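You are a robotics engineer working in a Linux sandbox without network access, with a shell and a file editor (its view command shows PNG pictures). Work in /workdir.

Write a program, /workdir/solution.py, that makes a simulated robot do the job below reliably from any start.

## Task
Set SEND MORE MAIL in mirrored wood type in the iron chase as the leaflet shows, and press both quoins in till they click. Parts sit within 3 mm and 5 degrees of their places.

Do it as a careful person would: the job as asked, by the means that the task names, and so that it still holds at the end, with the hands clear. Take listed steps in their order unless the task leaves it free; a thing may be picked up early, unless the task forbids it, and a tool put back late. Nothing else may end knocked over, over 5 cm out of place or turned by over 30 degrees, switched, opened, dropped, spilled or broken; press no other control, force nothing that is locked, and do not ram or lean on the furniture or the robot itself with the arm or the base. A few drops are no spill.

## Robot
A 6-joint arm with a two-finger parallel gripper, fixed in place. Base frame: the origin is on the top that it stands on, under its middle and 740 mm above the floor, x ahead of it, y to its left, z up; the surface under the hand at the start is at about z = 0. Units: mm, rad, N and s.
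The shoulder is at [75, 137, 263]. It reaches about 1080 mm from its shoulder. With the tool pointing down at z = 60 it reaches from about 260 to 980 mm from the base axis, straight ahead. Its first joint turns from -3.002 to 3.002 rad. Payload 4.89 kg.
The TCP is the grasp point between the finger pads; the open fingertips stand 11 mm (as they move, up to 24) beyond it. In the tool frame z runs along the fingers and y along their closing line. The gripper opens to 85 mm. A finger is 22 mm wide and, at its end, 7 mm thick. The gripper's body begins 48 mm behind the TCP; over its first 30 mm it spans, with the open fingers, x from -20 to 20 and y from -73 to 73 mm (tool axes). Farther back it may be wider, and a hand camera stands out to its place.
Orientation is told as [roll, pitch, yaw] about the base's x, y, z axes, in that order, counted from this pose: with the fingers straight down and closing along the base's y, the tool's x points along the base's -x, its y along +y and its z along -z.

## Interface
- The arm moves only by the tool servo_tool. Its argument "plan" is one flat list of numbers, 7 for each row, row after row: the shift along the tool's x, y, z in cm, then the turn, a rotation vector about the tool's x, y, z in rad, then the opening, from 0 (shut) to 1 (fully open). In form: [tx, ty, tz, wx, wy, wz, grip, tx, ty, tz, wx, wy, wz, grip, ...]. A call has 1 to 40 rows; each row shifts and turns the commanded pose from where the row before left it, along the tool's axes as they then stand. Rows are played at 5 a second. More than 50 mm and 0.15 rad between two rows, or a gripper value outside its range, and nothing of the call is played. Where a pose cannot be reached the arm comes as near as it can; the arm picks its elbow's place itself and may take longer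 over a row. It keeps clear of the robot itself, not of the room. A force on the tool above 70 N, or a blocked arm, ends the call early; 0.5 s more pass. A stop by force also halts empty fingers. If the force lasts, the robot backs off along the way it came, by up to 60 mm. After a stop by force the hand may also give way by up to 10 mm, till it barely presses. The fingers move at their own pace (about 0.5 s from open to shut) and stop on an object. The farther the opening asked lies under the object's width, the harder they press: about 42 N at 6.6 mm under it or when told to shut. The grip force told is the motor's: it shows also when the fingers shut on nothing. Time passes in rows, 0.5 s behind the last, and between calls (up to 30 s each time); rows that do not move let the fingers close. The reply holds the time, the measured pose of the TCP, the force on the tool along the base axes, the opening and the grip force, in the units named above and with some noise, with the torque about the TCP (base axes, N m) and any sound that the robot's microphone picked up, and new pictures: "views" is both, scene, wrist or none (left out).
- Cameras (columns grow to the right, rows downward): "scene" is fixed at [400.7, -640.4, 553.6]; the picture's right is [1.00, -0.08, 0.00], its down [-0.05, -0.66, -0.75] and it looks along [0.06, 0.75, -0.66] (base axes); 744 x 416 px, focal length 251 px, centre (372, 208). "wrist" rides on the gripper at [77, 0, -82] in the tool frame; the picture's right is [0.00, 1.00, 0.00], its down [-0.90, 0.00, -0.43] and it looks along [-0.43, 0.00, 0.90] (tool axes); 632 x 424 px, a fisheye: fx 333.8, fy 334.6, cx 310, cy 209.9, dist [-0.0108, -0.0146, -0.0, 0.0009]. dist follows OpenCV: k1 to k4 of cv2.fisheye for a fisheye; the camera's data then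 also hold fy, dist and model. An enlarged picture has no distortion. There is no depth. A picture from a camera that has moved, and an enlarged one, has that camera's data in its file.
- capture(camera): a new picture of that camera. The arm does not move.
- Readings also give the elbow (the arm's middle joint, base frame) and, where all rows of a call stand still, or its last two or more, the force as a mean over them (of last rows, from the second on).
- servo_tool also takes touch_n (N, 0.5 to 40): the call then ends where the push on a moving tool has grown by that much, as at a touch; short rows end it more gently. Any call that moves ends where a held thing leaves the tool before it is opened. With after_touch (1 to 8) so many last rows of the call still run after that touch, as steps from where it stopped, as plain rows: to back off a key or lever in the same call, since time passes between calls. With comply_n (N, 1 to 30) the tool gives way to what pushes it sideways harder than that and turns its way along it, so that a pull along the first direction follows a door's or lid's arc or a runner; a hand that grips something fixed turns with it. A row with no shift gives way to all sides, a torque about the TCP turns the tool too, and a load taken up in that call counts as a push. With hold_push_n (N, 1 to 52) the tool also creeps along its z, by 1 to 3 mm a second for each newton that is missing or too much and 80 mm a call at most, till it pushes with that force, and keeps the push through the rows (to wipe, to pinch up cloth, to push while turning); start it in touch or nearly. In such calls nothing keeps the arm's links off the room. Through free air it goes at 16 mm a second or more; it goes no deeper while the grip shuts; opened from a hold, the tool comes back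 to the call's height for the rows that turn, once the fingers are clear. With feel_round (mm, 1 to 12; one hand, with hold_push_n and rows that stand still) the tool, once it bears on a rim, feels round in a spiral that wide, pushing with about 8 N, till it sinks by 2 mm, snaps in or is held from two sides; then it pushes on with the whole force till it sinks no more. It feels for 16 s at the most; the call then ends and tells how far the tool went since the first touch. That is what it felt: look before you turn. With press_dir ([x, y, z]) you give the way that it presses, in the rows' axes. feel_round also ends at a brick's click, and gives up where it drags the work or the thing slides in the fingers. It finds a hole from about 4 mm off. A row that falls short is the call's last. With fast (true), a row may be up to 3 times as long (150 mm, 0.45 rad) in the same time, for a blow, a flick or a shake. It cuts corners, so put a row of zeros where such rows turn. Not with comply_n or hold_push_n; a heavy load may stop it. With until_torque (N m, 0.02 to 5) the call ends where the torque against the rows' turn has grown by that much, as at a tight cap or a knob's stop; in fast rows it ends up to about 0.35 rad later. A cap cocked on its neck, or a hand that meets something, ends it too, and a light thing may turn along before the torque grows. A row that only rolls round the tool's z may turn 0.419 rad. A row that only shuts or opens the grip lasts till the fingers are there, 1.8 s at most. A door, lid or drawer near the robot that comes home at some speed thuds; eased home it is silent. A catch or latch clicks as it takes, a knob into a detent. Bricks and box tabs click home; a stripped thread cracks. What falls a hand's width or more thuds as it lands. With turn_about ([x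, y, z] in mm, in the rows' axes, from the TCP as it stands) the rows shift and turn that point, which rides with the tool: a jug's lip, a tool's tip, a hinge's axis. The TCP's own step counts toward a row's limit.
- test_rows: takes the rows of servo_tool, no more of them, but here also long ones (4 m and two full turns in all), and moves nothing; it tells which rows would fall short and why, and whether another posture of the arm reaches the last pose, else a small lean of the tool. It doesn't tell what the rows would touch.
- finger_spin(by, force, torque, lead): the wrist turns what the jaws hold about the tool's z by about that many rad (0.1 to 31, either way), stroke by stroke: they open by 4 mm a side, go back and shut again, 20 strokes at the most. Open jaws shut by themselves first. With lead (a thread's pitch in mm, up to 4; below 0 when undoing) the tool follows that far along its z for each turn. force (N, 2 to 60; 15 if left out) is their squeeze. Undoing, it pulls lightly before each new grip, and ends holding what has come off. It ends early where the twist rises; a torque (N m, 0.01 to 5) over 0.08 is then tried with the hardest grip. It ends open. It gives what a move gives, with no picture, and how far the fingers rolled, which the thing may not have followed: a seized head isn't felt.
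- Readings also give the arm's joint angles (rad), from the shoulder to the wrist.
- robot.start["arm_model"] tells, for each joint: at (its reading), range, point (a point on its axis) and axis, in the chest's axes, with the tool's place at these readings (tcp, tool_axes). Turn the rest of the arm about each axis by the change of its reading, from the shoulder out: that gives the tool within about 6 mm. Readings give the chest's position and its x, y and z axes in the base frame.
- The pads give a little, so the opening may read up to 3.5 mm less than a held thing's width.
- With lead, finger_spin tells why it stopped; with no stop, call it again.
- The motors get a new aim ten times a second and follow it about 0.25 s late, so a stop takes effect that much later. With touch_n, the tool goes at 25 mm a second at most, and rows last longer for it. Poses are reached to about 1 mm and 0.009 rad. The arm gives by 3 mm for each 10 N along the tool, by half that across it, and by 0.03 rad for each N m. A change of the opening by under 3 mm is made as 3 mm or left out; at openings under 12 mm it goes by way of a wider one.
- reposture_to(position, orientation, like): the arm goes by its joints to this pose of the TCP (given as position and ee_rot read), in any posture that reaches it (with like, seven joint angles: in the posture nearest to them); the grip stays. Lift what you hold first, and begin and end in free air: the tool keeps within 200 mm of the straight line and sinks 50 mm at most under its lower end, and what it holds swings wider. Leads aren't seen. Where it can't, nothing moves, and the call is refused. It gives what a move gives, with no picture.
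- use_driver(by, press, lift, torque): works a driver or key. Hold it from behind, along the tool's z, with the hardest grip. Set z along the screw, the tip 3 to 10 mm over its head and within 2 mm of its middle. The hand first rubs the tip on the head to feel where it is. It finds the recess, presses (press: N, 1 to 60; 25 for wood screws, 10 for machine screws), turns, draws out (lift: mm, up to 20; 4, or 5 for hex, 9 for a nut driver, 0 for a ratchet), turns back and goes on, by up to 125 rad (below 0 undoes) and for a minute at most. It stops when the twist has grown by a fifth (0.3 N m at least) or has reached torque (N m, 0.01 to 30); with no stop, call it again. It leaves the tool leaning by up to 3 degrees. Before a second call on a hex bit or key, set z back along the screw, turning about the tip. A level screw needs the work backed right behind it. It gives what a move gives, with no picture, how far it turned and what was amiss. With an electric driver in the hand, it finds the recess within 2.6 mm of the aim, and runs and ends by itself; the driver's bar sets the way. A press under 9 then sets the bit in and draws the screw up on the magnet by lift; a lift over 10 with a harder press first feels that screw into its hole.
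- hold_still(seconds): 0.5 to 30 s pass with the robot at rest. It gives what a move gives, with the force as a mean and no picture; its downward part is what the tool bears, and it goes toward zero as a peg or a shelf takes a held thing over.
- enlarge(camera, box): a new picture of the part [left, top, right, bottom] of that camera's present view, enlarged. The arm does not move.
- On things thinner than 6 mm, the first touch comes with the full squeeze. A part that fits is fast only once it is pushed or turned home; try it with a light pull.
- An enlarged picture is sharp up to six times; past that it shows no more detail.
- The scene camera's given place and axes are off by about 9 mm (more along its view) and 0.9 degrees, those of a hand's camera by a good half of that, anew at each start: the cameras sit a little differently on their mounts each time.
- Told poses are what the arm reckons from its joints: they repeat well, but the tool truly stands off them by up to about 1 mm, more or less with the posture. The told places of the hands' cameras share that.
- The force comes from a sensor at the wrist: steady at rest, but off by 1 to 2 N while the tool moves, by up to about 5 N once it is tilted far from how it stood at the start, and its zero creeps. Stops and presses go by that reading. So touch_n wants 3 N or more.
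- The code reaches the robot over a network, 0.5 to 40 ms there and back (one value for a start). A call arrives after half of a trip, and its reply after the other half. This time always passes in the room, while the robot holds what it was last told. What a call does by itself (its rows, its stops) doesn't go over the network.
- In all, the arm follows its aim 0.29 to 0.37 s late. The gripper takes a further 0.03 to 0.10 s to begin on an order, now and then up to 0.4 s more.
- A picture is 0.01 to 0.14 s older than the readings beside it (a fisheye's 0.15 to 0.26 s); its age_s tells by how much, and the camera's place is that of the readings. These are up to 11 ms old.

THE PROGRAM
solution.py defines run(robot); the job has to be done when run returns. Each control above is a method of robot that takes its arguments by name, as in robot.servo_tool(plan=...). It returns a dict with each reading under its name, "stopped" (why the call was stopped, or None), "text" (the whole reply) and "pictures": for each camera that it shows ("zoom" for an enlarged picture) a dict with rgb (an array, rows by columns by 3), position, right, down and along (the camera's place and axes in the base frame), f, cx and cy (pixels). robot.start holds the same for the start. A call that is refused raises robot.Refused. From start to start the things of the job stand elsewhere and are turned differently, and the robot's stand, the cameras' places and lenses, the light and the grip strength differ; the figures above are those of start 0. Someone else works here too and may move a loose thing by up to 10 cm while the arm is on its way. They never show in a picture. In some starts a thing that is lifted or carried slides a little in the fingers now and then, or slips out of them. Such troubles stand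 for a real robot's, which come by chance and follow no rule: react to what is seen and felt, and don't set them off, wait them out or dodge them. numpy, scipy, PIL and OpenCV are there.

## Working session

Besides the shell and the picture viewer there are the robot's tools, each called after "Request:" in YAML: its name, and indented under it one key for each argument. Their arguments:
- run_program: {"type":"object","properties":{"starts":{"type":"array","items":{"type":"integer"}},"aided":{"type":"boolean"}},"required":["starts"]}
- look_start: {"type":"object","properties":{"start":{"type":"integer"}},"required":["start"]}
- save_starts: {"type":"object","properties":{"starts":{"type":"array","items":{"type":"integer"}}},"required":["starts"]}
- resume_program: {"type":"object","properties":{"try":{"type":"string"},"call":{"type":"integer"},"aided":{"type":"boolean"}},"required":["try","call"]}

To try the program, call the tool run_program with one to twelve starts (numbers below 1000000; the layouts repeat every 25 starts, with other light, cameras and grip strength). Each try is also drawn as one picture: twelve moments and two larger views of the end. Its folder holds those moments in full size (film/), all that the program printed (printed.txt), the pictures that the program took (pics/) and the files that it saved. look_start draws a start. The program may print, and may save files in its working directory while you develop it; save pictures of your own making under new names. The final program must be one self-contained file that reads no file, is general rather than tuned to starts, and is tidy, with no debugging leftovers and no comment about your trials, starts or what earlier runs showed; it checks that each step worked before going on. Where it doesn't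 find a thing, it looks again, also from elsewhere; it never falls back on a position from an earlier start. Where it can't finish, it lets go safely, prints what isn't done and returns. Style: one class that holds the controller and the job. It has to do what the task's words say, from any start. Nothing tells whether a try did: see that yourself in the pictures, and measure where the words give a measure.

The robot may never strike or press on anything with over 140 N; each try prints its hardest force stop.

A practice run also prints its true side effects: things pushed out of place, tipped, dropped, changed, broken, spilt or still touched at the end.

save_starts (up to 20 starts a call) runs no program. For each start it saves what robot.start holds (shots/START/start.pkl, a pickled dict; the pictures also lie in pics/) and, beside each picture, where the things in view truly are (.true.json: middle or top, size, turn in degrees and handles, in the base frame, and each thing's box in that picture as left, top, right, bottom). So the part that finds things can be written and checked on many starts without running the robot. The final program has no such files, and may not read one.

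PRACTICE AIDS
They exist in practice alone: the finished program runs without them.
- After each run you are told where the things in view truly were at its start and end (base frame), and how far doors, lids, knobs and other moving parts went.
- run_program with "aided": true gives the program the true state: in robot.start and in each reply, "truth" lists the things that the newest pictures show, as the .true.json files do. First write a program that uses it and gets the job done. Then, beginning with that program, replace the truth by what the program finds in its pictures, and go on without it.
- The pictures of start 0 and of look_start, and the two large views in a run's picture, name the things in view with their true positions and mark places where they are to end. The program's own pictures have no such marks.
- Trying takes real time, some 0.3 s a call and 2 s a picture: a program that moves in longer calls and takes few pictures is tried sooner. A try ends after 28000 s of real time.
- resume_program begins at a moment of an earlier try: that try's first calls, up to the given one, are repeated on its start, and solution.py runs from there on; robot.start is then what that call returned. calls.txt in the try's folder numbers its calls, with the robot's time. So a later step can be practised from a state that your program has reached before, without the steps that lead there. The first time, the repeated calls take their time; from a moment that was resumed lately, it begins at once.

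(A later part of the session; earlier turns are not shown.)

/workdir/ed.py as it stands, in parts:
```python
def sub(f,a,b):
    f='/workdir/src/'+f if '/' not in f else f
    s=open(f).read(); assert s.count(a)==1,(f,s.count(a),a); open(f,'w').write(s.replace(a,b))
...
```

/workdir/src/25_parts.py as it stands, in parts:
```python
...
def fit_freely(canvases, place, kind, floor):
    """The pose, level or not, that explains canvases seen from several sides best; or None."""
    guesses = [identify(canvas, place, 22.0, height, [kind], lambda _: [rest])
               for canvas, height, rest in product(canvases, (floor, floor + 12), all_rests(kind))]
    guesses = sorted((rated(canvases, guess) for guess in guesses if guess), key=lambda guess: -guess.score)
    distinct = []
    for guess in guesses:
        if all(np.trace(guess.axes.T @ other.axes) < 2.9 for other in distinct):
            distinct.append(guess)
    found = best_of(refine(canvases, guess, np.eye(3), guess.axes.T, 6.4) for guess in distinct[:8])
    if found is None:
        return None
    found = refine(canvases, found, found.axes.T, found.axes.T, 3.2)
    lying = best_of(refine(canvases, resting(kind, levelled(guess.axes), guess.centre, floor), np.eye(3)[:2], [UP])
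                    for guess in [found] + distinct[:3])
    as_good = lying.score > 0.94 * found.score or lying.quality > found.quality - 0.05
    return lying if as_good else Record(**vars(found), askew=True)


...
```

```bash
cd /workdir && python3 - <<'E'
from ed import *
sub('25_parts.py', '''    as_good = lying.score > 0.94 * found.score or lying.quality > found.quality - 0.05
''', '''    as_good = lying.score > (0.7 if lying.quality > found.quality - 0.05 else 0.94) * found.score
''')
E
./build.sh tails/drops2.py; python3 t37.py runs/044_start27/d1458_study.pkl | tail -1; cat src/50_handle.py src/30_class.py
```

```text
new (array([ 35., -64.,  34.]), array([0. , 1. , 0.2]), 3860, np.float64(0.89))

    # ------------------------------------------------------------------ choosing grips

    def approachable(self, grips):
        """Those of the grips that the open hand can reach and lift from, the best first."""
        kept = []
        for opening in {grip.opening for grip in grips}:
            group = [grip for grip in grips if grip.opening == opening]
            positions, axes = stack([(grip.position, grip.axes) for grip in group])
            fingers = axes[..., 2]
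            room = np.min([self.slack(positions + shift, axes, opening, laden=False) - needed for shift, needed in
                           ((0, 0), (-20 * fingers, 0), (-HOVER * fingers, 3), (LIFT * UP, 1))], axis=0)
            effort = np.abs(posture(positions, axes).angles[:, 3] - posture(self.position, self.axes).angles[3])
            kept += [(grip.cost + 0.03 * roll, grip) for grip, spare, roll in zip(group, room, effort) if spare >= 0]
        return [grip for _, grip in sorted(kept, key=lambda entry: entry[0])]

    def setting_grips(self, part):
        """The upright grips by which a part can go straight into the next slot for its kind."""
        slot = min((slot for slot in SLOTS if slot.kind is part.kind), key=lambda slot: slot.number in self.forme)
        way, grips = setting_way(slot.kind), []
        for alike, sign, spare in product(part.kind.alike, (1, -1), (14, 7)):
            axes = part.axes @ alike
            if axes[2, 2] > 0.9:
                local = tool_axes(sign * np.eye(3)[1 - way.closing])
                offset = way.tips + tip_reach(way.width) * UP
                end = self.in_chase(*(slot.centre + offset + [0, -way.short, 26])), self.chase.axes @ local
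                grips.append(Record(position=part.centre + axes @ offset, axes=axes @ local, width=way.width,
                                    opening=max(way.width, 2 * part.kind.half[way.closing]) + spare,
                                    part_axes=axes, cost=1 / spare, end=end, end_pitch=0.0))
        if not grips:
            return []
        ends = stack([grip.end for grip in grips])
        starts = stack([(grip.position, grip.axes) for grip in grips])
        room = np.minimum(self.slack(*ends, way.width + 6, laden=False, but=part),
                          30 + self.slack(ends[0] - 26 * UP, ends[1], 0.0, laden=False))
        for grip, roll in zip(grips, np.abs(posture(*ends).angles - posture(*starts).angles)[:, 3]):
            grip.cost += 0.03 * roll
        return self.approachable([grip for grip, spare in zip(grips, room) if spare > 0])

    def shifting_grips(self, part, flip):
        """Grips by which a part can be laid down elsewhere, as it lies or a quarter turn nearer to upright."""
        kind, grips = part.kind, []
        level = levelled(part.axes)
        floor, top = np.sort(points_of(part)[:, 2])[[0, -1]]
        pad = np.array([(x, 0, -back) for x in np.linspace(-10, 10, 9) for back in np.arange(1.0, 30, 2.5)])
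        pitches = np.radians([45, 55, 62, 38, -38] if flip else [0, 12, 25, 38, 50, 60, -15, -30])
        for closing, sign, pitch in product(range(4 - len(kind.blocks)), (1, -1), pitches):
            width = 2 * kind.half[closing]
            if abs(part.axes[2, closing]) > 0.5 or width > 60:
                continue
            side = unit(np.cross(UP, sign * part.axes[:, closing]))
            axes = tool_axes(side, pitch)
            end_pitch = pitch - flip * np.sign(pitch) * PI / 2 + turn_vector(level @ part.axes.T) @ axes[:, 1]
            up = part.axes.T @ axes @ tool_axes(side, end_pitch)[2]
            if flip and flips_needed(kind, up) >= flips_needed(kind, level[2]):
                continue
            balls = np.concatenate(hand_balls(width))
            length = np.abs(side @ part.axes) @ kind.half
            heights = floor + TIP_CLEARANCE + PAD_HALF_WIDTH * abs(np.sin(pitch)) + np.array([0, 4, 8])
            if top - floor > 60 or is_askew(part):
                heights = np.r_[heights, part.centre[2] + np.array([-8, -3, 2, 10, 30])]
            for along, tip_height in product(np.linspace(-length, length, 9 if length > 30 else 13), heights):
                tip = np.r_[(part.centre + along * side)[:2], tip_height]
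                touching = (tip + pad @ axes.T - part.centre) @ part.axes
                touching = touching[(np.abs(touching) < kind.half).all(axis=1)]
                position = tip - tip_reach(width) * axes[:, 2]
                clearance = ((position + balls[:, :3] @ axes.T - part.centre) @ part.axes @ up - balls[:, 3]).min()
                if len(touching) >= 5 and clearance > (kind.corners @ up).min() + TIP_CLEARANCE - 0.4:
                    cost = (6 / len(touching) + np.linalg.norm(touching.mean(axis=0)) / 50 + 0.6 * (pitch < 0)
                            + 0.8 * max(abs(pitch), abs(end_pitch)))
                    grips += [Record(position=position, axes=axes, width=width, opening=width + spare,
                                     part_axes=part.axes, end_pitch=end_pitch, cost=cost + 3 / spare)
                              for spare in (14, 8)]
        return self.approachable(grips)

    def next_grips(self, part):
        """The grips that bring a part that lies level nearer to being set."""
        if flips_needed(part.kind, part.axes[2]):
            return self.shifting_grips(part, flip=True)
        return self.setting_grips(part)

    def landing(self, held, grip):
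        """A hand pose that lays a held part on a free spot of the table from where it can go on, or None."""
        outline = cv2.convexHull(np.float32(self.spread + [self.chase.centre[:2]]))
        spots = level_grid(self.chase.centre, yaw_of(self.chase.axes), (1000, 700), 35).reshape(-1, 3)
        spots = spots[[cv2.pointPolygonTest(outline, (x, y), True) > 10 for x, y, _ in spots]]
        room = np.min([box_distance(spots, *box) for box in self.obstacles()] + [self.stand_distance(spots)]
                      + [np.linalg.norm(spots - place, axis=1) - 60 for place in self.shunned], axis=0)
        way = np.linalg.norm(spots - grip.position, axis=1) + np.linalg.norm(spots - self.chase.centre, axis=1)
        cost = way / 6 + np.abs(np.linalg.norm(spots, axis=1) - 640) / 3 - 2 * room.clip(max=110)
        axes = np.array([tool_axes(heading(yaw), grip.end_pitch) for yaw in np.arange(16) * PI / 8])
        for spot in [spots[k] for k in np.argsort(cost) if room[k] > 35][:25]:
            lying = [resting(held.kind, levelled(tool @ held.axes), spot, self.table) for tool in axes]
            positions = np.array([part.centre for part in lying]) - axes @ held.centre
            spare = np.min([self.slack(positions + shift, axes, grip.width + 14, laden=False) - needed
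                            for shift, needed in ((6 * UP, 5), (-HOVER * axes[..., 2], 8), (LIFT * UP, 8))], axis=0)
            angles = posture(positions, axes).angles
            effort = np.abs(angles - posture(grip.position, grip.axes).angles).sum(axis=1) + np.abs(angles[:, 2])
            for k in [k for k in np.argsort(effort) if spare[k] > 0][:5]:
                if self.clearance(outline_of(lying[k])) > 15 and self.next_grips(lying[k]):
                    return positions[k], axes[k]
        return None

    def clearance(self, points, but=None):
        """How near a set of points, or each of several sets, comes to anything on the table."""
        distances = [box_distance(points, *box) for box in self.obstacles(but)] + [self.stand_distance(points)]
        return np.min(distances, axis=(0, -1))

    def choose_grip(self, part, shift=0.0, to_set=True):
        """The grip to take a part by, were it shifted, with the pose to lay it down in unless it can go
        straight into its slot. None if there is no such grip."""
        upright = not flips_needed(part.kind, levelled(part.axes)[2])
        loose, others = self.loose, [other for other in self.loose if other is not part]
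        part = moved(part, shift)
        try:
            self.loose = others + [part]
            for grip in self.setting_grips(part)[:1] if to_set and upright and not is_askew(part) else []:
                return Record(**vars(grip), landing=None)
            for flip in (True, False)[upright:]:
                self.loose = others + [part]
                for grip in self.shifting_grips(part, flip)[:12:4]:
                    self.loose = others
                    landing = self.landing(in_hand(part, grip), grip)
                    if landing is not None:
                        return Record(**vars(grip), landing=landing)
            return None
        finally:
            self.loose = loose

    # ------------------------------------------------------------------ handling parts

    def pick(self, part, grip):
        """Goes over a part, looks at it again, and lifts it. Returns whether the grip still suited it."""
        self.opening = grip.opening
        self.travel(grip.position - HOVER * grip.axes[:, 2], grip.axes)
        found = self.look_again(part)
        rotation = found.axes @ part.axes.T
        position, axes = found.centre + rotation @ (grip.position - part.centre), rotation @ grip.axes
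        unchanged = found.kind is part.kind and np.linalg.norm(turn_vector(rotation)) < 0.3
        if not unchanged or self.slack(position[None], axes[None])[0] < -2:
            return False
        self.move(position - 27 * axes[:, 2], axes)
        if self.move(position, step=5.0, touch_n=5.0):
            self.lose(found, "or something beside it was in the way of the fingers")
        self.set_opening(max(grip.width - 9, 0.0))
        self.rest(2)
        self.forget(found)
        misfits = np.abs(2 * part.kind.half - self.reading["opening"])
        closing = np.abs(axes[:, 1] @ found.axes).argmax()
        if part.kind.name in BLANKS and misfits.min() < min(misfits[closing], 1.5):
            self.set_opening(grip.opening)          # its sides look alike, but the fingers tell them apart
            rolled = turn(found.axes[:, 3 - closing - misfits.argmin()], PI / 2) @ found.axes
            self.note(resting(part.kind, rolled, found.centre, points_of(found)[:, 2].min()))
            return False
        if not -3.5 < self.reading["opening"] - grip.width < 1.5:
            self.set_opening(grip.opening)
            self.lose(found, "was not gripped properly")
        position, axes = self.measured()
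        self.held = Record(kind=part.kind, centre=(found.centre - position) @ axes * [1, 0, 1],
                           axes=grip.axes.T @ grip.part_axes, opening=self.reading["opening"], grip=grip,
                           origin=(position, axes), baulked=False)
        self.move(self.position + LIFT * UP, step=15.0)
        self.check_held()
        self.attempts = 0
        return True

    def held_part(self):
        """Where the held part is in the room."""
        position, axes = self.measured()
        return Record(kind=self.held.kind, centre=position + axes @ self.held.centre, axes=axes @ self.held.axes)

    def check_held(self):
        if self.held is not None and self.reading["opening"] < self.held.opening - 3:
            part, self.held = self.held_part(), None
            self.lose(part, "slipped out of the fingers")

    def release(self, spare):
        """Opens the fingers by a little. Returns the part, as it was held."""
        self.check_held()
        part, opening = self.held_part(), self.held.opening + spare
        self.held = None
        self.set_opening(opening)
        self.rest(2)
        return part

    def lay_down(self, position, axes):
        """Lays the held part on the table and draws the hand back.

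        If it meets something too early in two places, it has slid in the fingers and stands on the table.
        """
        self.travel(position + LIFT * UP, axes)
        self.check_held()
        early = self.move(position + 9 * UP, step=5.0, touch_n=4.0)
        self.check_held()
        if early and not self.held.baulked:
            self.held.baulked = True
            self.shunned.append(self.held_part().centre * [1, 1, 0])
            raise RuntimeError(f"something was in the way of the {self.held.kind.name}")
        if not early:
            self.touch(-12 * UP)
        part = self.release(14)
        self.note(resting(part.kind, levelled(part.axes), part.centre, self.table))
        self.move(self.position - HOVER * self.axes[:, 2], step=15.0)
        if early:
            self.lose(self.loose[-1], "has slid in the fingers")

    def fingertip_poses(self, part):
        """The poses in which the shut fingertips can lie on a part's top: where, and at what effort."""
        level = np.argsort(np.abs(part.axes[2]))
        normal = part.axes[:, level[2]] * np.sign(part.axes[2, level[2]])
        top = part.centre + normal * ((points_of(part) - part.centre) @ normal).max()
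        reaches = [(k, share * (part.kind.half[k] - 4)) for k in level[:2] for share in (0.5, 1.0)]
        spots = np.array([0 * UP] + [sign * length * part.axes[:, k] for k, length in reaches for sign in (1, -1)])
        grid = np.array(list(product([posture(top, TOOL_DOWN).angles[0]], (0, 0.25, -0.25, -0.5, 0.5, 0.65, 0.8, 0.95),
                                     (0, 0.3, -0.3, 0.6, -0.6), np.linspace(-PI, PI, 9)[1:-1])))
        towards_chase = posture(top, tool_axes(self.chase.axes[:, 0])).angles[3]
        grid[:, 3] += (towards_chase + PI / 8) % (PI / 4) - PI / 8 if self.floor_at(top) > self.table else 0
        axes, fingers = axes_at(grid), hand_balls(0.0)[0]
        balls = fingers[:, :3] @ axes.transpose(0, 2, 1) - fingers[:, 3:] * UP
        lowest = balls[..., 2] < balls[..., 2].min(axis=1, keepdims=True) + 0.5
        contacts = (balls * lowest[..., None]).sum(axis=1) / lowest.sum(axis=1, keepdims=True)
        effort = np.abs(grid[:, 1:3]) @ [5, 7] + 0.1 * np.abs(grid[:, 3] - posture(self.position, self.axes).angles[3])
        spot, turned = np.indices((len(spots), len(grid))).reshape(2, -1)
        positions, axes = top + spots[spot] - contacts[turned], axes[turned]
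        room = np.minimum(*(self.slack(positions + height * UP, axes, 0.0, but=part) for height in (1, LIFT)))
        effort = effort[turned] + 0.1 * np.linalg.norm(spots[spot], axis=1) - 0.2 * room.clip(max=5)
        return Record(positions=positions[room > 0], axes=axes[room > 0], spots=spots[spot][room > 0],
                      effort=effort[room > 0])

    def dragging_pose(self, part, poses, shift):
        """The best of the fingertip poses for taking a part along by a shift, or None."""
        order = np.argsort(poses.effort + 0.2 * np.linalg.norm(np.cross(poses.spots, unit(shift)), axis=1))[:120]
        for group in np.split(order, [15]):
            if len(group):
                room = np.min([self.slack(poses.positions[group] + offset, poses.axes[group], 0.0, but=part)
                               for offset in (UP + shift / 2, UP + shift, LIFT * UP + shift)], axis=0)
< truncated lines 238-243 >
... fingertips lightly on a part, and slides it along under them. Returns how far they went."""
        self.opening = 0.0
        self.travel(pose[0] + LIFT * UP, pose[1])
        if self.move(pose[0] + 7 * UP, step=5.0, touch_n=3.0) or self.touch(-12 * UP):
            self.move(self.position - UP)
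            self.move(self.position + shift, step=4.0, touch_n=6.0)
        self.move(self.position + (LIFT + 15) * UP)
        return (self.position - pose[0]) * [1, 1, 0]

    def drag_free(self, part):
        """Slides a part that cannot be gripped where it lies to where it has more room, or is nearer."""
        shifts = np.concatenate([length * heading(yaw_of(self.chase.axes) + np.arange(16) * PI / 8)
                                 for length in (12, 22, 40, 70, 110, 160)])
        outline = outline_of(part)
        outline[:, 2] = outline[:, 2].clip(min=outline[:, 2].min() + 4)
        room = self.clearance(outline + (np.linspace(0, 1, 21)[:, None, None] * shifts)[:, :, None], but=part)
        beyond = (np.abs(np.linalg.norm(part.centre + shifts, axis=1) - 620) - 200).clip(0)
        cost = np.linalg.norm(shifts, axis=1) / 5 + beyond / 6 - room[-1].clip(max=30)
        passable = [shifts[k] for k in np.argsort(cost) if room[1:, k].min() > min(room[0, k] - 0.5, 3)]
        poses = self.fingertip_poses(part)
        options = [(self.dragging_pose(part, poses, shift), shift) for shift in passable]
        options = [option for option in options if option[0] is not None]
        promising = next((option for option in options[:50]
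                          if is_askew(part) or self.choose_grip(part, 0.85 * option[1])), None)
        if promising is None and self.make_way(part):
            return
        if not options:
            self.lose(part, "can be neither gripped nor slid")
        pose, shift = promising or options[self.random.integers(len(options))]
        part.studied, shift = False, self.drag(pose, shift)
        self.forget(part)
        self.note(moved(part, shift))
        if is_askew(part):
            self.lose(self.loose[-1], "has to be looked at anew")
        self.look_again(self.loose[-1])

    def move_aside(self, part):
        grip = self.choose_grip(part, to_set=False)
        if grip is None:
            raise RuntimeError(f"the {part.kind.name} lies in the way of a leaflet stand")
        if self.pick(part, grip):
            self.lay_down(*grip.landing)

    def stand_shifts(self, part):
        """The least shifts of the stands, away from the robot or back, that let the arm get at a part."""
        base = posture(part.centre, TOOL_DOWN).angles[0]
        axes = axes_at(np.array(list(product([base], (0, 0.25, 0.45, 0.6, 0.75, 0.9), (-0.25, 0, 0.25), [0]))))
        centres, radii, works = arm_balls(part.centre - 15 * axes[..., 2], axes)
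        away = -np.sign(self.local(SHOULDER)[0]) * self.chase.axes[:, 0]
        wanted, choices, costs = self.wariness + self.random.uniform(20, 35), [], []
        for stand in self.stands:
            shifts = [distance * away for distance in range(-380, 381, 20)
                      if dot(stand.home - stand.centre, away) - 15 < distance
                      < STAND_RANGE - dot(stand.centre - self.chase.centre, away)]
            shifts = [0 * away] + [shift for shift in shifts if self.shoulder_room(moved(stand, shift)) > 10]
            room = np.array([np.minimum((stand_distance(centres - shift, stand) - radii).min(axis=1),
                                        stand_distance(part.centre - shift, stand) - 50) for shift in shifts])
            cost = np.linalg.norm(shifts, axis=1)[:, None] + 20 * (wanted - room).clip(0)
            choices.append(np.array(shifts)[cost.argmin(axis=0)])
            costs.append(cost.min(axis=0))
        best = np.argmin(np.sum(costs, axis=0) + 1e4 * ~works)
        return [shifts[best] for shifts in choices]

    def make_way(self, part):
        """Takes a step towards having the stands out of the arm's way to a part. Returns whether they were in it."""
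        moves = [(stand, shift) for stand, shift in zip(self.stands, self.stand_shifts(part)) if shift.any()]
        for stand, shift in moves:
            places = [moved(stand, share * shift) for share in (0.3, 0.6, 1.0)]
            self.shunned += [places[-1].centre + stand.axes @ [x, y, 0]
                             for x in range(-210, 211, 70) for y in (30, 150)]
            for other in self.loose:
                gaps = [stand_distance(outline_of(other), place).min() for place in [stand] + places]
                if other is not part and min(gaps) < min(12, gaps[0] - 2):
                    self.move_aside(other)
                    return True
        for stand, shift in moves:
            self.slide_stand(stand, shift)
        return bool(moves)
class Compositor:
    """Drives the robot, and sets the forme with it."""

    def __init__(self, robot):
        self.robot = robot
        self.reading = robot.start
        self.position, self.axes = self.measured()      # the pose that the arm was last told
        self.opening = FULL_OPENING                     # the opening that the fingers were last told
        self.mount = np.zeros(6)                        # how the hand camera sits off its given place
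        self.wariness = 7.0                             # the room that the arm's links are given
        self.table = 0.0
        self.chase = None
        self.stands = []
        self.tint = None                                # the table's tint
        self.lens = None                                # the hand camera's data, in the tool's frame
        self.loose = []                                 # the parts that are known to lie about
        self.forme = {}                                 # the parts that are set, by the number of their slot
        self.held = None                                # the part in the hand, in the tool's frame
        self.attempts = 0                               # steps taken since a part was last lifted
        self.locked = set()                             # the slots whose quoins have clicked home
        self.clicks = 0                                 # how many clicks have been heard
        self.lost = None                                # a part that has gone astray, as it was last known
        self.shunned = []                               # places where a part could not be laid down
        self.spread = []                                # places where parts have lain on the table
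        self.random = np.random.default_rng(0)

    # ------------------------------------------------------------------ moving

    def measured(self):
        axes = Rotation.from_euler("xyz", self.reading["ee_rot"]).as_matrix() @ TOOL_DOWN
        return np.array(self.reading["position"], float), axes

    def rows(self, positions, axes):
        """The plan rows that lead from the present pose through the given ones."""
        from_positions = np.concatenate([[self.position], positions[:-1]])
        from_axes = np.concatenate([[self.axes], axes[:-1]])
        shifts = np.einsum("nji,nj->ni", from_axes, positions - from_positions) / 10
        turns = turn_vector(from_axes.transpose(0, 2, 1) @ axes)
        return np.column_stack([shifts, turns, np.full(len(shifts), self.opening / FULL_OPENING)])

    def play(self, positions, axes, **options):
        """Moves through the poses. Returns why the arm stopped early, or None."""
        while len(positions):
            lead, lead_axes = line((self.position, self.axes), (positions[0], axes[0]), 45.0, 0.14)
            leg, positions = np.split(np.concatenate([lead, positions[1:]]), [40])
            leg_axes, axes = np.split(np.concatenate([lead_axes, axes[1:]]), [40])
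            self.reading = self.robot.servo_tool(plan=self.rows(leg, leg_axes).ravel().tolist(), **options)
            position, measured_axes = self.measured()
            self.clicks += bool(re.search(r"heard:.*(snap|click)", self.reading["text"]))
            stopped = self.reading["stopped"]
            leant = "leant on" in self.reading["text"] and leg[-1, 2] < self.position[2] + 1
            if leant or "out of reach" in self.reading["text"] and np.linalg.norm(position - leg[-1]) > 5:
                self.wariness = min(self.wariness + 6, 25)
                stopped = "a link of the arm has no room"
            if not stopped:
                error, twist = position - leg[-1], turn_vector(measured_axes @ leg_axes[-1].T)
                trust = 1.0 if np.linalg.norm(error) > 1.6 else 0.3 * (np.linalg.norm(leg[-1] - self.position) > 12)
                self.position = leg[-1] + trust * error
                self.axes = measured_axes if np.linalg.norm(twist) > 0.014 else leg_axes[-1]
            elif "row's line" in stopped and np.allclose(leg_axes, self.axes):
                way = unit(leg[-1] - self.position)
                self.position = self.position + way * dot(position - self.position, way)
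                return stopped
            else:
                self.position, self.axes = position, measured_axes
                return stopped
        return None

    def move(self, position, axes=None, step=40.0, **options):
        """Goes in a straight line. Returns why the arm stopped early, or None."""
        end = (position, self.axes if axes is None else axes)
        return self.play(*line((self.position, self.axes), end, step), **options)

    def rest(self, rows=1):
        return self.play(np.tile(self.position, (rows, 1)), np.tile(self.axes, (rows, 1, 1)))

    def touch(self, shift, force=3.0):
        """Goes slowly by the shift till something is felt. Returns whether it was."""
        return self.move(self.position + shift, step=2.0, touch_n=force) is not None

    def set_opening(self, opening):
        if opening != self.opening:
            self.opening = opening
            self.rest()

    # ------------------------------------------------------------------ keeping clear

    def in_chase(self, x, y, z):
        return self.chase.centre + self.chase.axes @ [x, y, z]

    def local(self, points):
        return (points - self.chase.centre) @ self.chase.axes

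    def stand_distance(self, points):
        """Distance from points to the leaflet stands; till they are found, to wherever they might be."""
        if not self.stands:
            return points[..., 2] - STAND_HEIGHT + 200 * (np.hypot(points[..., 0], points[..., 1]) < 260)
        return np.min([stand_distance(points, stand) for stand in self.stands], axis=0)

    def fixtures(self):
        """Boxes (centre, axes, half size) for the robot's foot plate and the chase."""
        boxes = [ROBOT_FOOT]
        if self.chase is not None:
            boxes.append((self.chase.centre, self.chase.axes, np.r_[PLATE, BED]))
            for axis, sign in product((0, 1), (-1, 1)):
                centre, half = np.zeros(3), np.r_[OUTER, RIM]
                centre[axis], half[axis] = sign * (OUTER + INNER)[axis] / 2, (OUTER - INNER)[axis] / 2
                boxes.append((self.in_chase(*centre), self.chase.axes, half))
        return boxes

    def known(self):
        return self.loose + list(self.forme.values())

    def obstacles(self, but=None):
        return self.fixtures() + [box for part in self.known() if part is not but for box in boxes_of(part)]

    def slack(self, positions, axes, opening=None, laden=True, but=None):
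        """For each pose, the room that the arm, the hand and what it holds have to spare."""
        fingers, body = hand_balls(self.opening if opening is None else opening)
        balls = [fingers + [0, 0, 0, 0.5], body + [0, 0, 0, 3]]
        if laden and self.held is not None:
            balls.append(np.c_[outline_of(self.held), np.full(len(self.held.kind.outline), 2.0)])
        balls = np.concatenate(balls)
        links, link_radii, works = arm_balls(positions, axes)
        centres = np.concatenate([positions[:, None] + balls[:, :3] @ axes.transpose(0, 2, 1), links], axis=1)
        radii = np.r_[balls[:, 3], link_radii + self.wariness]
        gap = np.minimum(centres[..., 2] - self.table, self.stand_distance(centres) - 3)
        gap = np.minimum(gap, np.linalg.norm(centres[..., :2] - MAST, axis=-1) - MAST_RADIUS)
        low = centres[..., 2] - radii < 160
        points, nearest = centres[low], gap[low]
        for centre, box_axes, half in self.obstacles(but):
            near = np.abs(points - centre).max(axis=1) < np.linalg.norm(half) + 90
            nearest[near] = np.minimum(nearest[near], box_distance(points[near], centre, box_axes, half))
        gap[low] = nearest
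        return np.where(works, (gap - radii).min(axis=1), -100.0)

    def route(self, start, end):
        """Poses that lead from one pose to another with room to spare, or None."""
        def is_clear(positions, axes):
            away = np.minimum(*(np.linalg.norm(positions - pose[0], axis=1) for pose in (start, end)))
            return (self.slack(positions, axes) >= np.maximum(needed, np.minimum(needed + away / 8, 2.0))).all()

        needed = min(10.0, self.slack(*stack([start, end])).min() - 0.5)
        lowest = max(start[0][2], end[0][2])
        for attempt in range(400):
            height = lowest + (0, 25, 60, 130, 220, 330)[attempt % 6] * (1 - lowest / 520)
            stops = [start] + [(np.r_[p[:2], height], a) for p, a in (start, end)] + [end]
            if attempt >= 3 and attempt not in (9, 10, 11):
                spread = self.random.normal(size=(2, 3)) * [1, 1, 0.3] * min(60 + 3 * attempt, 220)
                angles = np.linspace(posture(*start).angles, posture(*end).angles, 5)[[1, 3]]
                angles[:, 1:3] *= self.random.random()
                places = np.linspace(stops[1][0], stops[2][0], 5)[[1, 3]] + spread
                stops[2:2] = zip(places, axes_at(angles))
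                if attempt % 4 == 0:
                    stops = stops[:1] + stops[2:4] + stops[5:]
            legs = [sweep(a, b) for a, b in zip(stops, stops[1:])]
            positions, axes = (np.concatenate(column) for column in zip(*legs))
            if is_clear(positions, axes) and is_clear(*halfway(positions, axes)):
                return positions, axes
        return None

    def travel_to_any(self, poses):
        """Goes to the first of the poses to which there is a clear way, and rests there. Returns whether it did."""
        for pose in poses[:4]:
            path = self.route((self.position, self.axes), pose)
            if path is not None:
                stopped = self.play(*(np.concatenate([column, column[-1:], column[-1:]]) for column in path))
                if stopped:
                    raise RuntimeError("the arm was stopped on its way: " + stopped)
                return True
        return False

    def travel(self, position, axes):
        if not self.travel_to_any([(position, axes)]):
            raise RuntimeError("there is no clear way for the arm")
```

Request:
run_program:
  starts: [35,25,27]
  aided: true

```text
start 35: the program ran to its end; ended at 1679 s after 1015 calls; force stops 0; side effects: none; picture: runs/045_start35/film.png
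truly, at the start (base frame, mm): side furniture strip middle [953.0, -19.0, 8.0], turned -37.0 degrees; letter s block middle [202.0, -112.0, 12.0], turned 47.0 degrees; letter e block middle [439.0, -112.0, 12.0], turned -81.0 degrees; letter n block middle [624.0, -174.0, 12.0], turned -135.0 degrees; letter d block middle [700.0, 137.0, 12.0], turned 42.0 degrees; thin reglet strip middle [831.0, -176.0, 4.0], turned -46.0 degrees; letter m block middle [468.0, -220.0, 12.0], turned 121.0 degrees; letter o block middle [558.0, -382.0, 12.0], turned 109.0 degrees; letter r block middle [360.0, -183.0, 12.0], turned 37.0 degrees; letter e block middle [517.0, -317.0, 12.0], turned 54.0 degrees; thin reglet strip middle [835.0, 300.0, 4.0], turned -65.0 degrees; letter m block middle [375.0, -387.0, 12.0], turned 99.0 degrees; letter a block middle [809.0, -307.0, 12.0], turned -64.0 degrees; letter i block middle [570.0, -217.0, 12.0], turned -114.0 degrees; letter l block middle [465.0, -448.0, 12.0], turned 69.0 degrees; blank spacer middle [794.0, 84.0, 8.0], turned -144.0 degrees
truly, at the end (base frame, mm): side furniture strip middle [601.0, -73.0, 14.0], turned 45.0 degrees; letter s block middle [643.0, 40.0, 18.0], turned 45.0 degrees; letter e block middle [616.0, -59.0, 18.0], turned 45.0 degrees; letter n block middle [605.0, 2.0, 18.0], turned -135.0 degrees; letter d block middle [583.0, -20.0, 18.0], turned 45.0 degrees; thin reglet strip middle [665.0, -45.0, 14.0], turned 45.0 degrees; letter m block middle [676.0, 1.0, 18.0], turned 45.0 degrees; letter o block middle [653.0, -21.0, 18.0], turned -135.0 degrees; letter r block middle [634.0, -41.0, 18.0], turned 45.0 degrees; letter e block middle [625.0, 22.0, 18.0], turned 45.0 degrees; thin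 reglet strip middle [630.0, -9.0, 14.0], turned -135.0 degrees; letter m block middle [711.0, -35.0, 18.0], turned 45.0 degrees; letter a block middle [688.0, -58.0, 18.0], turned 45.0 degrees; letter i block middle [673.0, -73.0, 18.0], turned -135.0 degrees; letter l block middle [661.0, -85.0, 18.0], turned 45.0 degrees; blank spacer middle [648.0, -98.0, 14.0], turned -135.0 degrees
177 the N was not gripped properly
292 the reglet slipped out of the fingers
374 the M slipped out of the fingers
428 the O slipped out of the fingers
587 the M slipped out of the fingers
663 the I slipped out of the fingers
731 the I does not sit in its slot
935 the quoin slipped out of the fingers
The forme is set, and both quoins have clicked home.
16 checked; off: 
leans 0 drags 12
drops 9

start 25: the program ran to its end; ended at 1315 s after 834 calls; force stops 0; side effects: none; picture: runs/045_start25/film.png
truly, at the start (base frame, mm): side furniture strip middle [917.0, -63.0, 8.0], turned 36.0 degrees; letter s block middle [747.0, -319.0, 12.0], turned -57.0 degrees; letter e block middle [719.0, -251.0, 12.0], turned -12.0 degrees; letter n block middle [663.0, -217.0, 12.0], turned 105.0 degrees; letter d block middle [506.0, -429.0, 12.0], turned -88.0 degrees; thin reglet strip middle [961.0, 187.0, 4.0], turned -137.0 degrees; letter m block middle [616.0, -515.0, 12.0], turned 96.0 degrees; letter o block middle [903.0, -315.0, 12.0], turned 99.0 degrees; letter r block middle [533.0, -157.0, 12.0], turned -2.0 degrees; letter e block middle [896.0, -187.0, 12.0], turned -109.0 degrees; thin reglet strip middle [1081.0, -171.0, 4.0], turned 13.0 degrees; letter m block middle [583.0, -370.0, 12.0], turned 27.0 degrees; letter a block middle [381.0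, -135.0, 12.0], turned 86.0 degrees; letter i block middle [611.0, -259.0, 12.0], turned 25.0 degrees; letter l block middle [819.0, -283.0, 12.0], turned 33.0 degrees; blank spacer middle [826.0, 119.0, 8.0], turned 146.0 degrees
truly, at the end (base frame, mm): side furniture strip middle [707.0, -109.0, 14.0], turned 45.0 degrees; letter s block middle [749.0, 4.0, 18.0], turned 45.0 degrees; letter e block middle [722.0, -94.0, 18.0], turned 45.0 degrees; letter n block middle [711.0, -33.0, 18.0], turned 45.0 degrees; letter d block middle [689.0, -56.0, 18.0], turned 45.0 degrees; thin reglet strip middle [736.0, -44.0, 14.0], turned -135.0 degrees; letter m block middle [817.0, -70.0, 18.0], turned 45.0 degrees; letter o block middle [759.0, -57.0, 18.0], turned 45.0 degrees; letter r block middle [740.0, -76.0, 18.0], turned 45.0 degrees; letter e block middle [731.0, -14.0, 18.0], turned 45.0 degrees; thin reglet strip middle [772.0, -80.0, 14.0], turned 45.0 degrees; letter m block middle [782.0, -34.0, 18.0], turned 45.0 degrees; letter a block middle [794.0, -93.0, 18.0], turned 45.0 degrees; letter i block middle [779.0, -108.0, 18.0], turned 45.0 degrees; letter l block middle [767.0, -121.0, 18.0], turned 45.0 degrees; blank spacer middle [754.0, -133.0, 14.0], turned 45.0 degrees
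392 the reglet slipped out of the fingers
583 the side strip slipped out of the fingers
670 the quoin slipped out of the fingers
714 the quoin does not sit in its slot
790 the quoin slipped out of the fingers
The forme is set, and both quoins have clicked home.
16 checked; off: 
leans 0 drags 9
drops 5

start 27: the program ran to its end; ended at 1341 s after 806 calls; force stops 0; side effects: none; picture: runs/045_start27/film.png
truly, at the start (base frame, mm): side furniture strip middle [1000.0, 212.0, 8.0], turned -144.0 degrees; letter s block middle [644.0, -404.0, 12.0], turned -175.0 degrees; letter e block middle [912.0, -259.0, 12.0], turned -135.0 degrees; letter n block middle [440.0, -180.0, 12.0], turned 27.0 degrees; letter d block middle [455.0, -370.0, 12.0], turned 84.0 degrees; thin reglet strip middle [1007.0, 32.0, 4.0], turned 49.0 degrees; letter m block middle [599.0, -313.0, 12.0], turned 140.0 degrees; letter o block middle [839.0, -380.0, 12.0], turned 67.0 degrees; letter r block middle [660.0, -480.0, 12.0], turned 96.0 degrees; letter e block middle [501.0, -225.0, 12.0], turned 137.0 degrees; thin reglet strip middle [949.0, -158.0, 4.0], turned 127.0 degrees; letter m block middle [692.0, -235.0, 12.0], turned -115.0 degrees; letter a block middle [622.0, -183.0, 12.0], turned 132.0 degrees; letter i block middle [874.0, -188.0, 12.0], turned 165.0 degrees; letter l block middle [529.0, -275.0, 12.0], turned -163.0 degrees; blank spacer middle [940.0, -63.0, 8.0], turned -159.0 degrees
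truly, at the end (base frame, mm): side furniture strip middle [707.0, -109.0, 14.0], turned -135.0 degrees; letter s block middle [749.0, 4.0, 18.0], turned 45.0 degrees; letter e block middle [722.0, -94.0, 18.0], turned 45.0 degrees; letter n block middle [711.0, -34.0, 18.0], turned 45.0 degrees; letter d block middle [688.0, -56.0, 18.0], turned 45.0 degrees; thin reglet strip middle [736.0, -44.0, 14.0], turned 45.0 degrees; letter m block middle [782.0, -34.0, 18.0], turned 45.0 degrees; letter o block middle [759.0, -57.0, 18.0], turned 45.0 degrees; letter r block middle [739.0, -76.0, 18.0], turned 45.0 degrees; letter e block middle [731.0, -14.0, 18.0], turned 45.0 degrees; thin reglet strip middle [771.0, -80.0, 14.0], turned 45.0 degrees; letter m block middle [817.0, -70.0, 18.0], turned 45.0 degrees; letter a block middle [794.0, -93.0, 18.0], turned 45.0 degrees; letter i block middle [779.0, -108.0, 18.0], turned -135.0 degrees; letter l block middle [767.0, -121.0, 18.0], turned 45.0 degrees; blank spacer middle [754.0, -133.0, 14.0], turned -135.0 degrees
255 the M slipped out of the fingers
433 the M slipped out of the fingers
543 the spacer slipped out of the fingers
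627 the side strip slipped out of the fingers
718 the quoin slipped out of the fingers
758 the quoin slipped out of the fingers
The forme is set, and both quoins have clicked home.
16 checked; off: 
leans 0 drags 5
drops 8
```

```bash
cd /workdir; cat src/00_head.py src/05_kit.py
```

```text
"""Set SEND MORE MAIL in the iron chase as the leaflet shows, and lock it with both quoins.

Lengths are in mm, angles in rad. The chase's frame has its origin on the table under the middle of
the chase, x along the lines of type and y towards the leaflet. A part's own axes are those it has
in the finished forme.
"""
import re
from collections import Counter
from itertools import product
from types import SimpleNamespace as Record

import cv2
import numpy as np
from scipy.ndimage import gaussian_filter, map_coordinates, maximum_filter
from scipy.optimize import least_squares
from scipy.spatial.transform import Rotation

PI = np.pi
UP = np.array([0.0, 0.0, 1.0])
TOOL_DOWN = np.diag([-1.0, 1.0, -1.0])
FULL_OPENING = 85.0
PAD_HALF_WIDTH, FINGERTIP, FINGER = 11.0, 6.5, 11.7     # a finger is thicker above its tip
TIP_CLEARANCE, HOVER, LIFT = 1.8, 55.0, 36.0
CAMERA_PLACE = np.array([77.0, 0.0, -82.0])
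CAMERA_TILT = 0.445
SURVEY_HEIGHT = 400.0
FINE_STEP = 0.35
PRESS_FORCE = 54.0
FAR_OFF = 4.5                                           # the quoins cannot close a wider gap

# The arm: where its first two axes cross, its links, and the offsets of its wrist.
SHOULDER = np.array([60.0, 0.0, 263.0])
UPPER_ARM, FOREARM = 425.0, 392.0
WRIST_ASIDE, WRIST_LINK, TOOL_LENGTH = 134.0, 100.0, 242.0
HOUSING_ASIDE, HOUSING_RADIUS = 142.0, 76.0             # the shoulder's housing stands out to the arm's left
ROBOT_FOOT = np.array([0.0, -37, 0]), np.eye(3), np.array([145.0, 182, 102])    # middle, axes and half size
MAST, MAST_RADIUS = np.array([-105.0, -145.0]), 58.0    # it carries the scene camera

# The chase: half sizes of its opening, frame and bed plate, and the heights of its bed and rim.
INNER, OUTER, PLATE = np.array([66.5, 90.0]), np.array([80.2, 103.6]), np.array([92.5, 112.0])
BED, RIM = 6.0, 22.0

# The leaflet leans back on its stand, back to back with the stand of another kit.
STAND_HALF_WIDTH, STAND_HEIGHT, STAND_LEAN, STAND_DEPTH = 210.0, 261.0, 151.0, 225.0
STAND_SLOPE = np.array([0, STAND_LEAN, STAND_HEIGHT]) / np.hypot(STAND_LEAN, STAND_HEIGHT)
REAR_STAND_FOOT = 560.0
STAND_RANGE = 370.0                                     # how far aside a stand can be slid on the table

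# Tints of the materials against the table's: log of red/green, of green/blue, and of green.
TINTS = {"table": [(0.0, 0.0, -0.2), (0.05, 0.08, -0.7)], "grey": [(0.03, -0.10, -0.4)],
         "wood": [(0.31, 0.43, -0.5), (0.26, 0.31, -0.7)], "dark": [(0.22, -0.02, -1.1), (0.12, -0.06, -0.7)],
         "pale": [(0.18, 0.20, 0.05)], "red": [(0.50, 0.23, -0.7)], "brass": [(0.28, 0.68, -0.4)]}

# The letters' widths, and the outlines of their mirrored faces as x, y pairs in half millimetres.
LETTERS = {
    "S": (27, "-7 -39 -15 -35 -21 -28 -24 -19 -24 -8 -21 0 -16 6 -8 10 1 13 4 17 2 21 -3 21 -7 18 -7 13 -23 13 "
              "-23 20 -20 28 -14 35 -7 38 0 39 6 38 13 35 20 28 23 20 23 9 20 1 15 -5 8 -9 -3 -13 -6 -16 -4 -20 "
              "1 -21 6 -19 8 -12 24 -12 24 -19 21 -28 14 -35 6 -39"),
    "E": (24, "-21 -39 -21 -20 4 -20 4 -9 -17 -9 -17 10 4 10 4 20 -21 20 -21 39 21 39 21 -39"),
    "N": (32, "-29 -39 -29 39 -11 39 -11 6 11 39 29 39 29 -39 11 -39 11 -6 -11 -39"),
    "D": (31, "-14 -35 -24 -22 -28 0 -24 22 -14 35 2 39 28 39 28 -39 2 -39, 8 -19 8 19 -3 17 -7 12 -8 0 -7 -12 -3 -17"),
    "M": (35, "-32 -39 -32 39 -8 39 0 -1 8 39 32 39 32 -39 15 -39 15 -2 6 -39 -6 -39 -15 -2 -15 -39"),
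    "O": (29, "0 -39 -10 -36 -18 -29 -24 -17 -26 0 -24 17 -18 29 -10 36 0 39 10 36 18 29 24 17 26 0 24 -17 18 -29 "
              "10 -36, 0 -20 6 -17 9 -7 9 7 6 17 0 20 -6 17 -9 7 -9 -7 -6 -17"),
    "R": (26, "-23 -39 -13 -7 -20 1 -23 10 -23 21 -18 32 -8 39 23 39 23 -39 6 -39 6 -11 3 -11 -6 -39, "
              "-4 8 6 7 6 21 -2 21 -6 15"),
    "A": (30, "27 -39 11 -39 8 -28 -8 -28 -11 -39 -27 -39 -9 39 9 39, 5 -10 0 14 -5 -10"),
    "I": (13, "-10 -39 -10 39 10 39 10 -39"),
    "L": (22, "-19 -39 -19 -18 3 -18 3 39 19 39 19 -39")}

# The other parts' sizes and materials. A quoin is a steel block with a brass key on top.
BLANKS = {"spacer": ((14, 42, 16), "pale"), "reglet": ((114, 8.5, 16), "pale"),
          "side strip": ((17, 143, 16), "red"), "foot strip": ((131, 17, 16), "dark")}
QUOIN_BODY, QUOIN_KEY = (36, 18, 14), (24, 12, 8)
TYPE_LENGTH, TYPE_BODY, TYPE_FACE = 42.0, 20.0, 3.0
TYPE_TOP = BED + TYPE_BODY + TYPE_FACE
LINES = (("S", "E", "N", "D"), ("M", "O", "R", "E"), ("M", "A", "I", "L", "spacer"))
```

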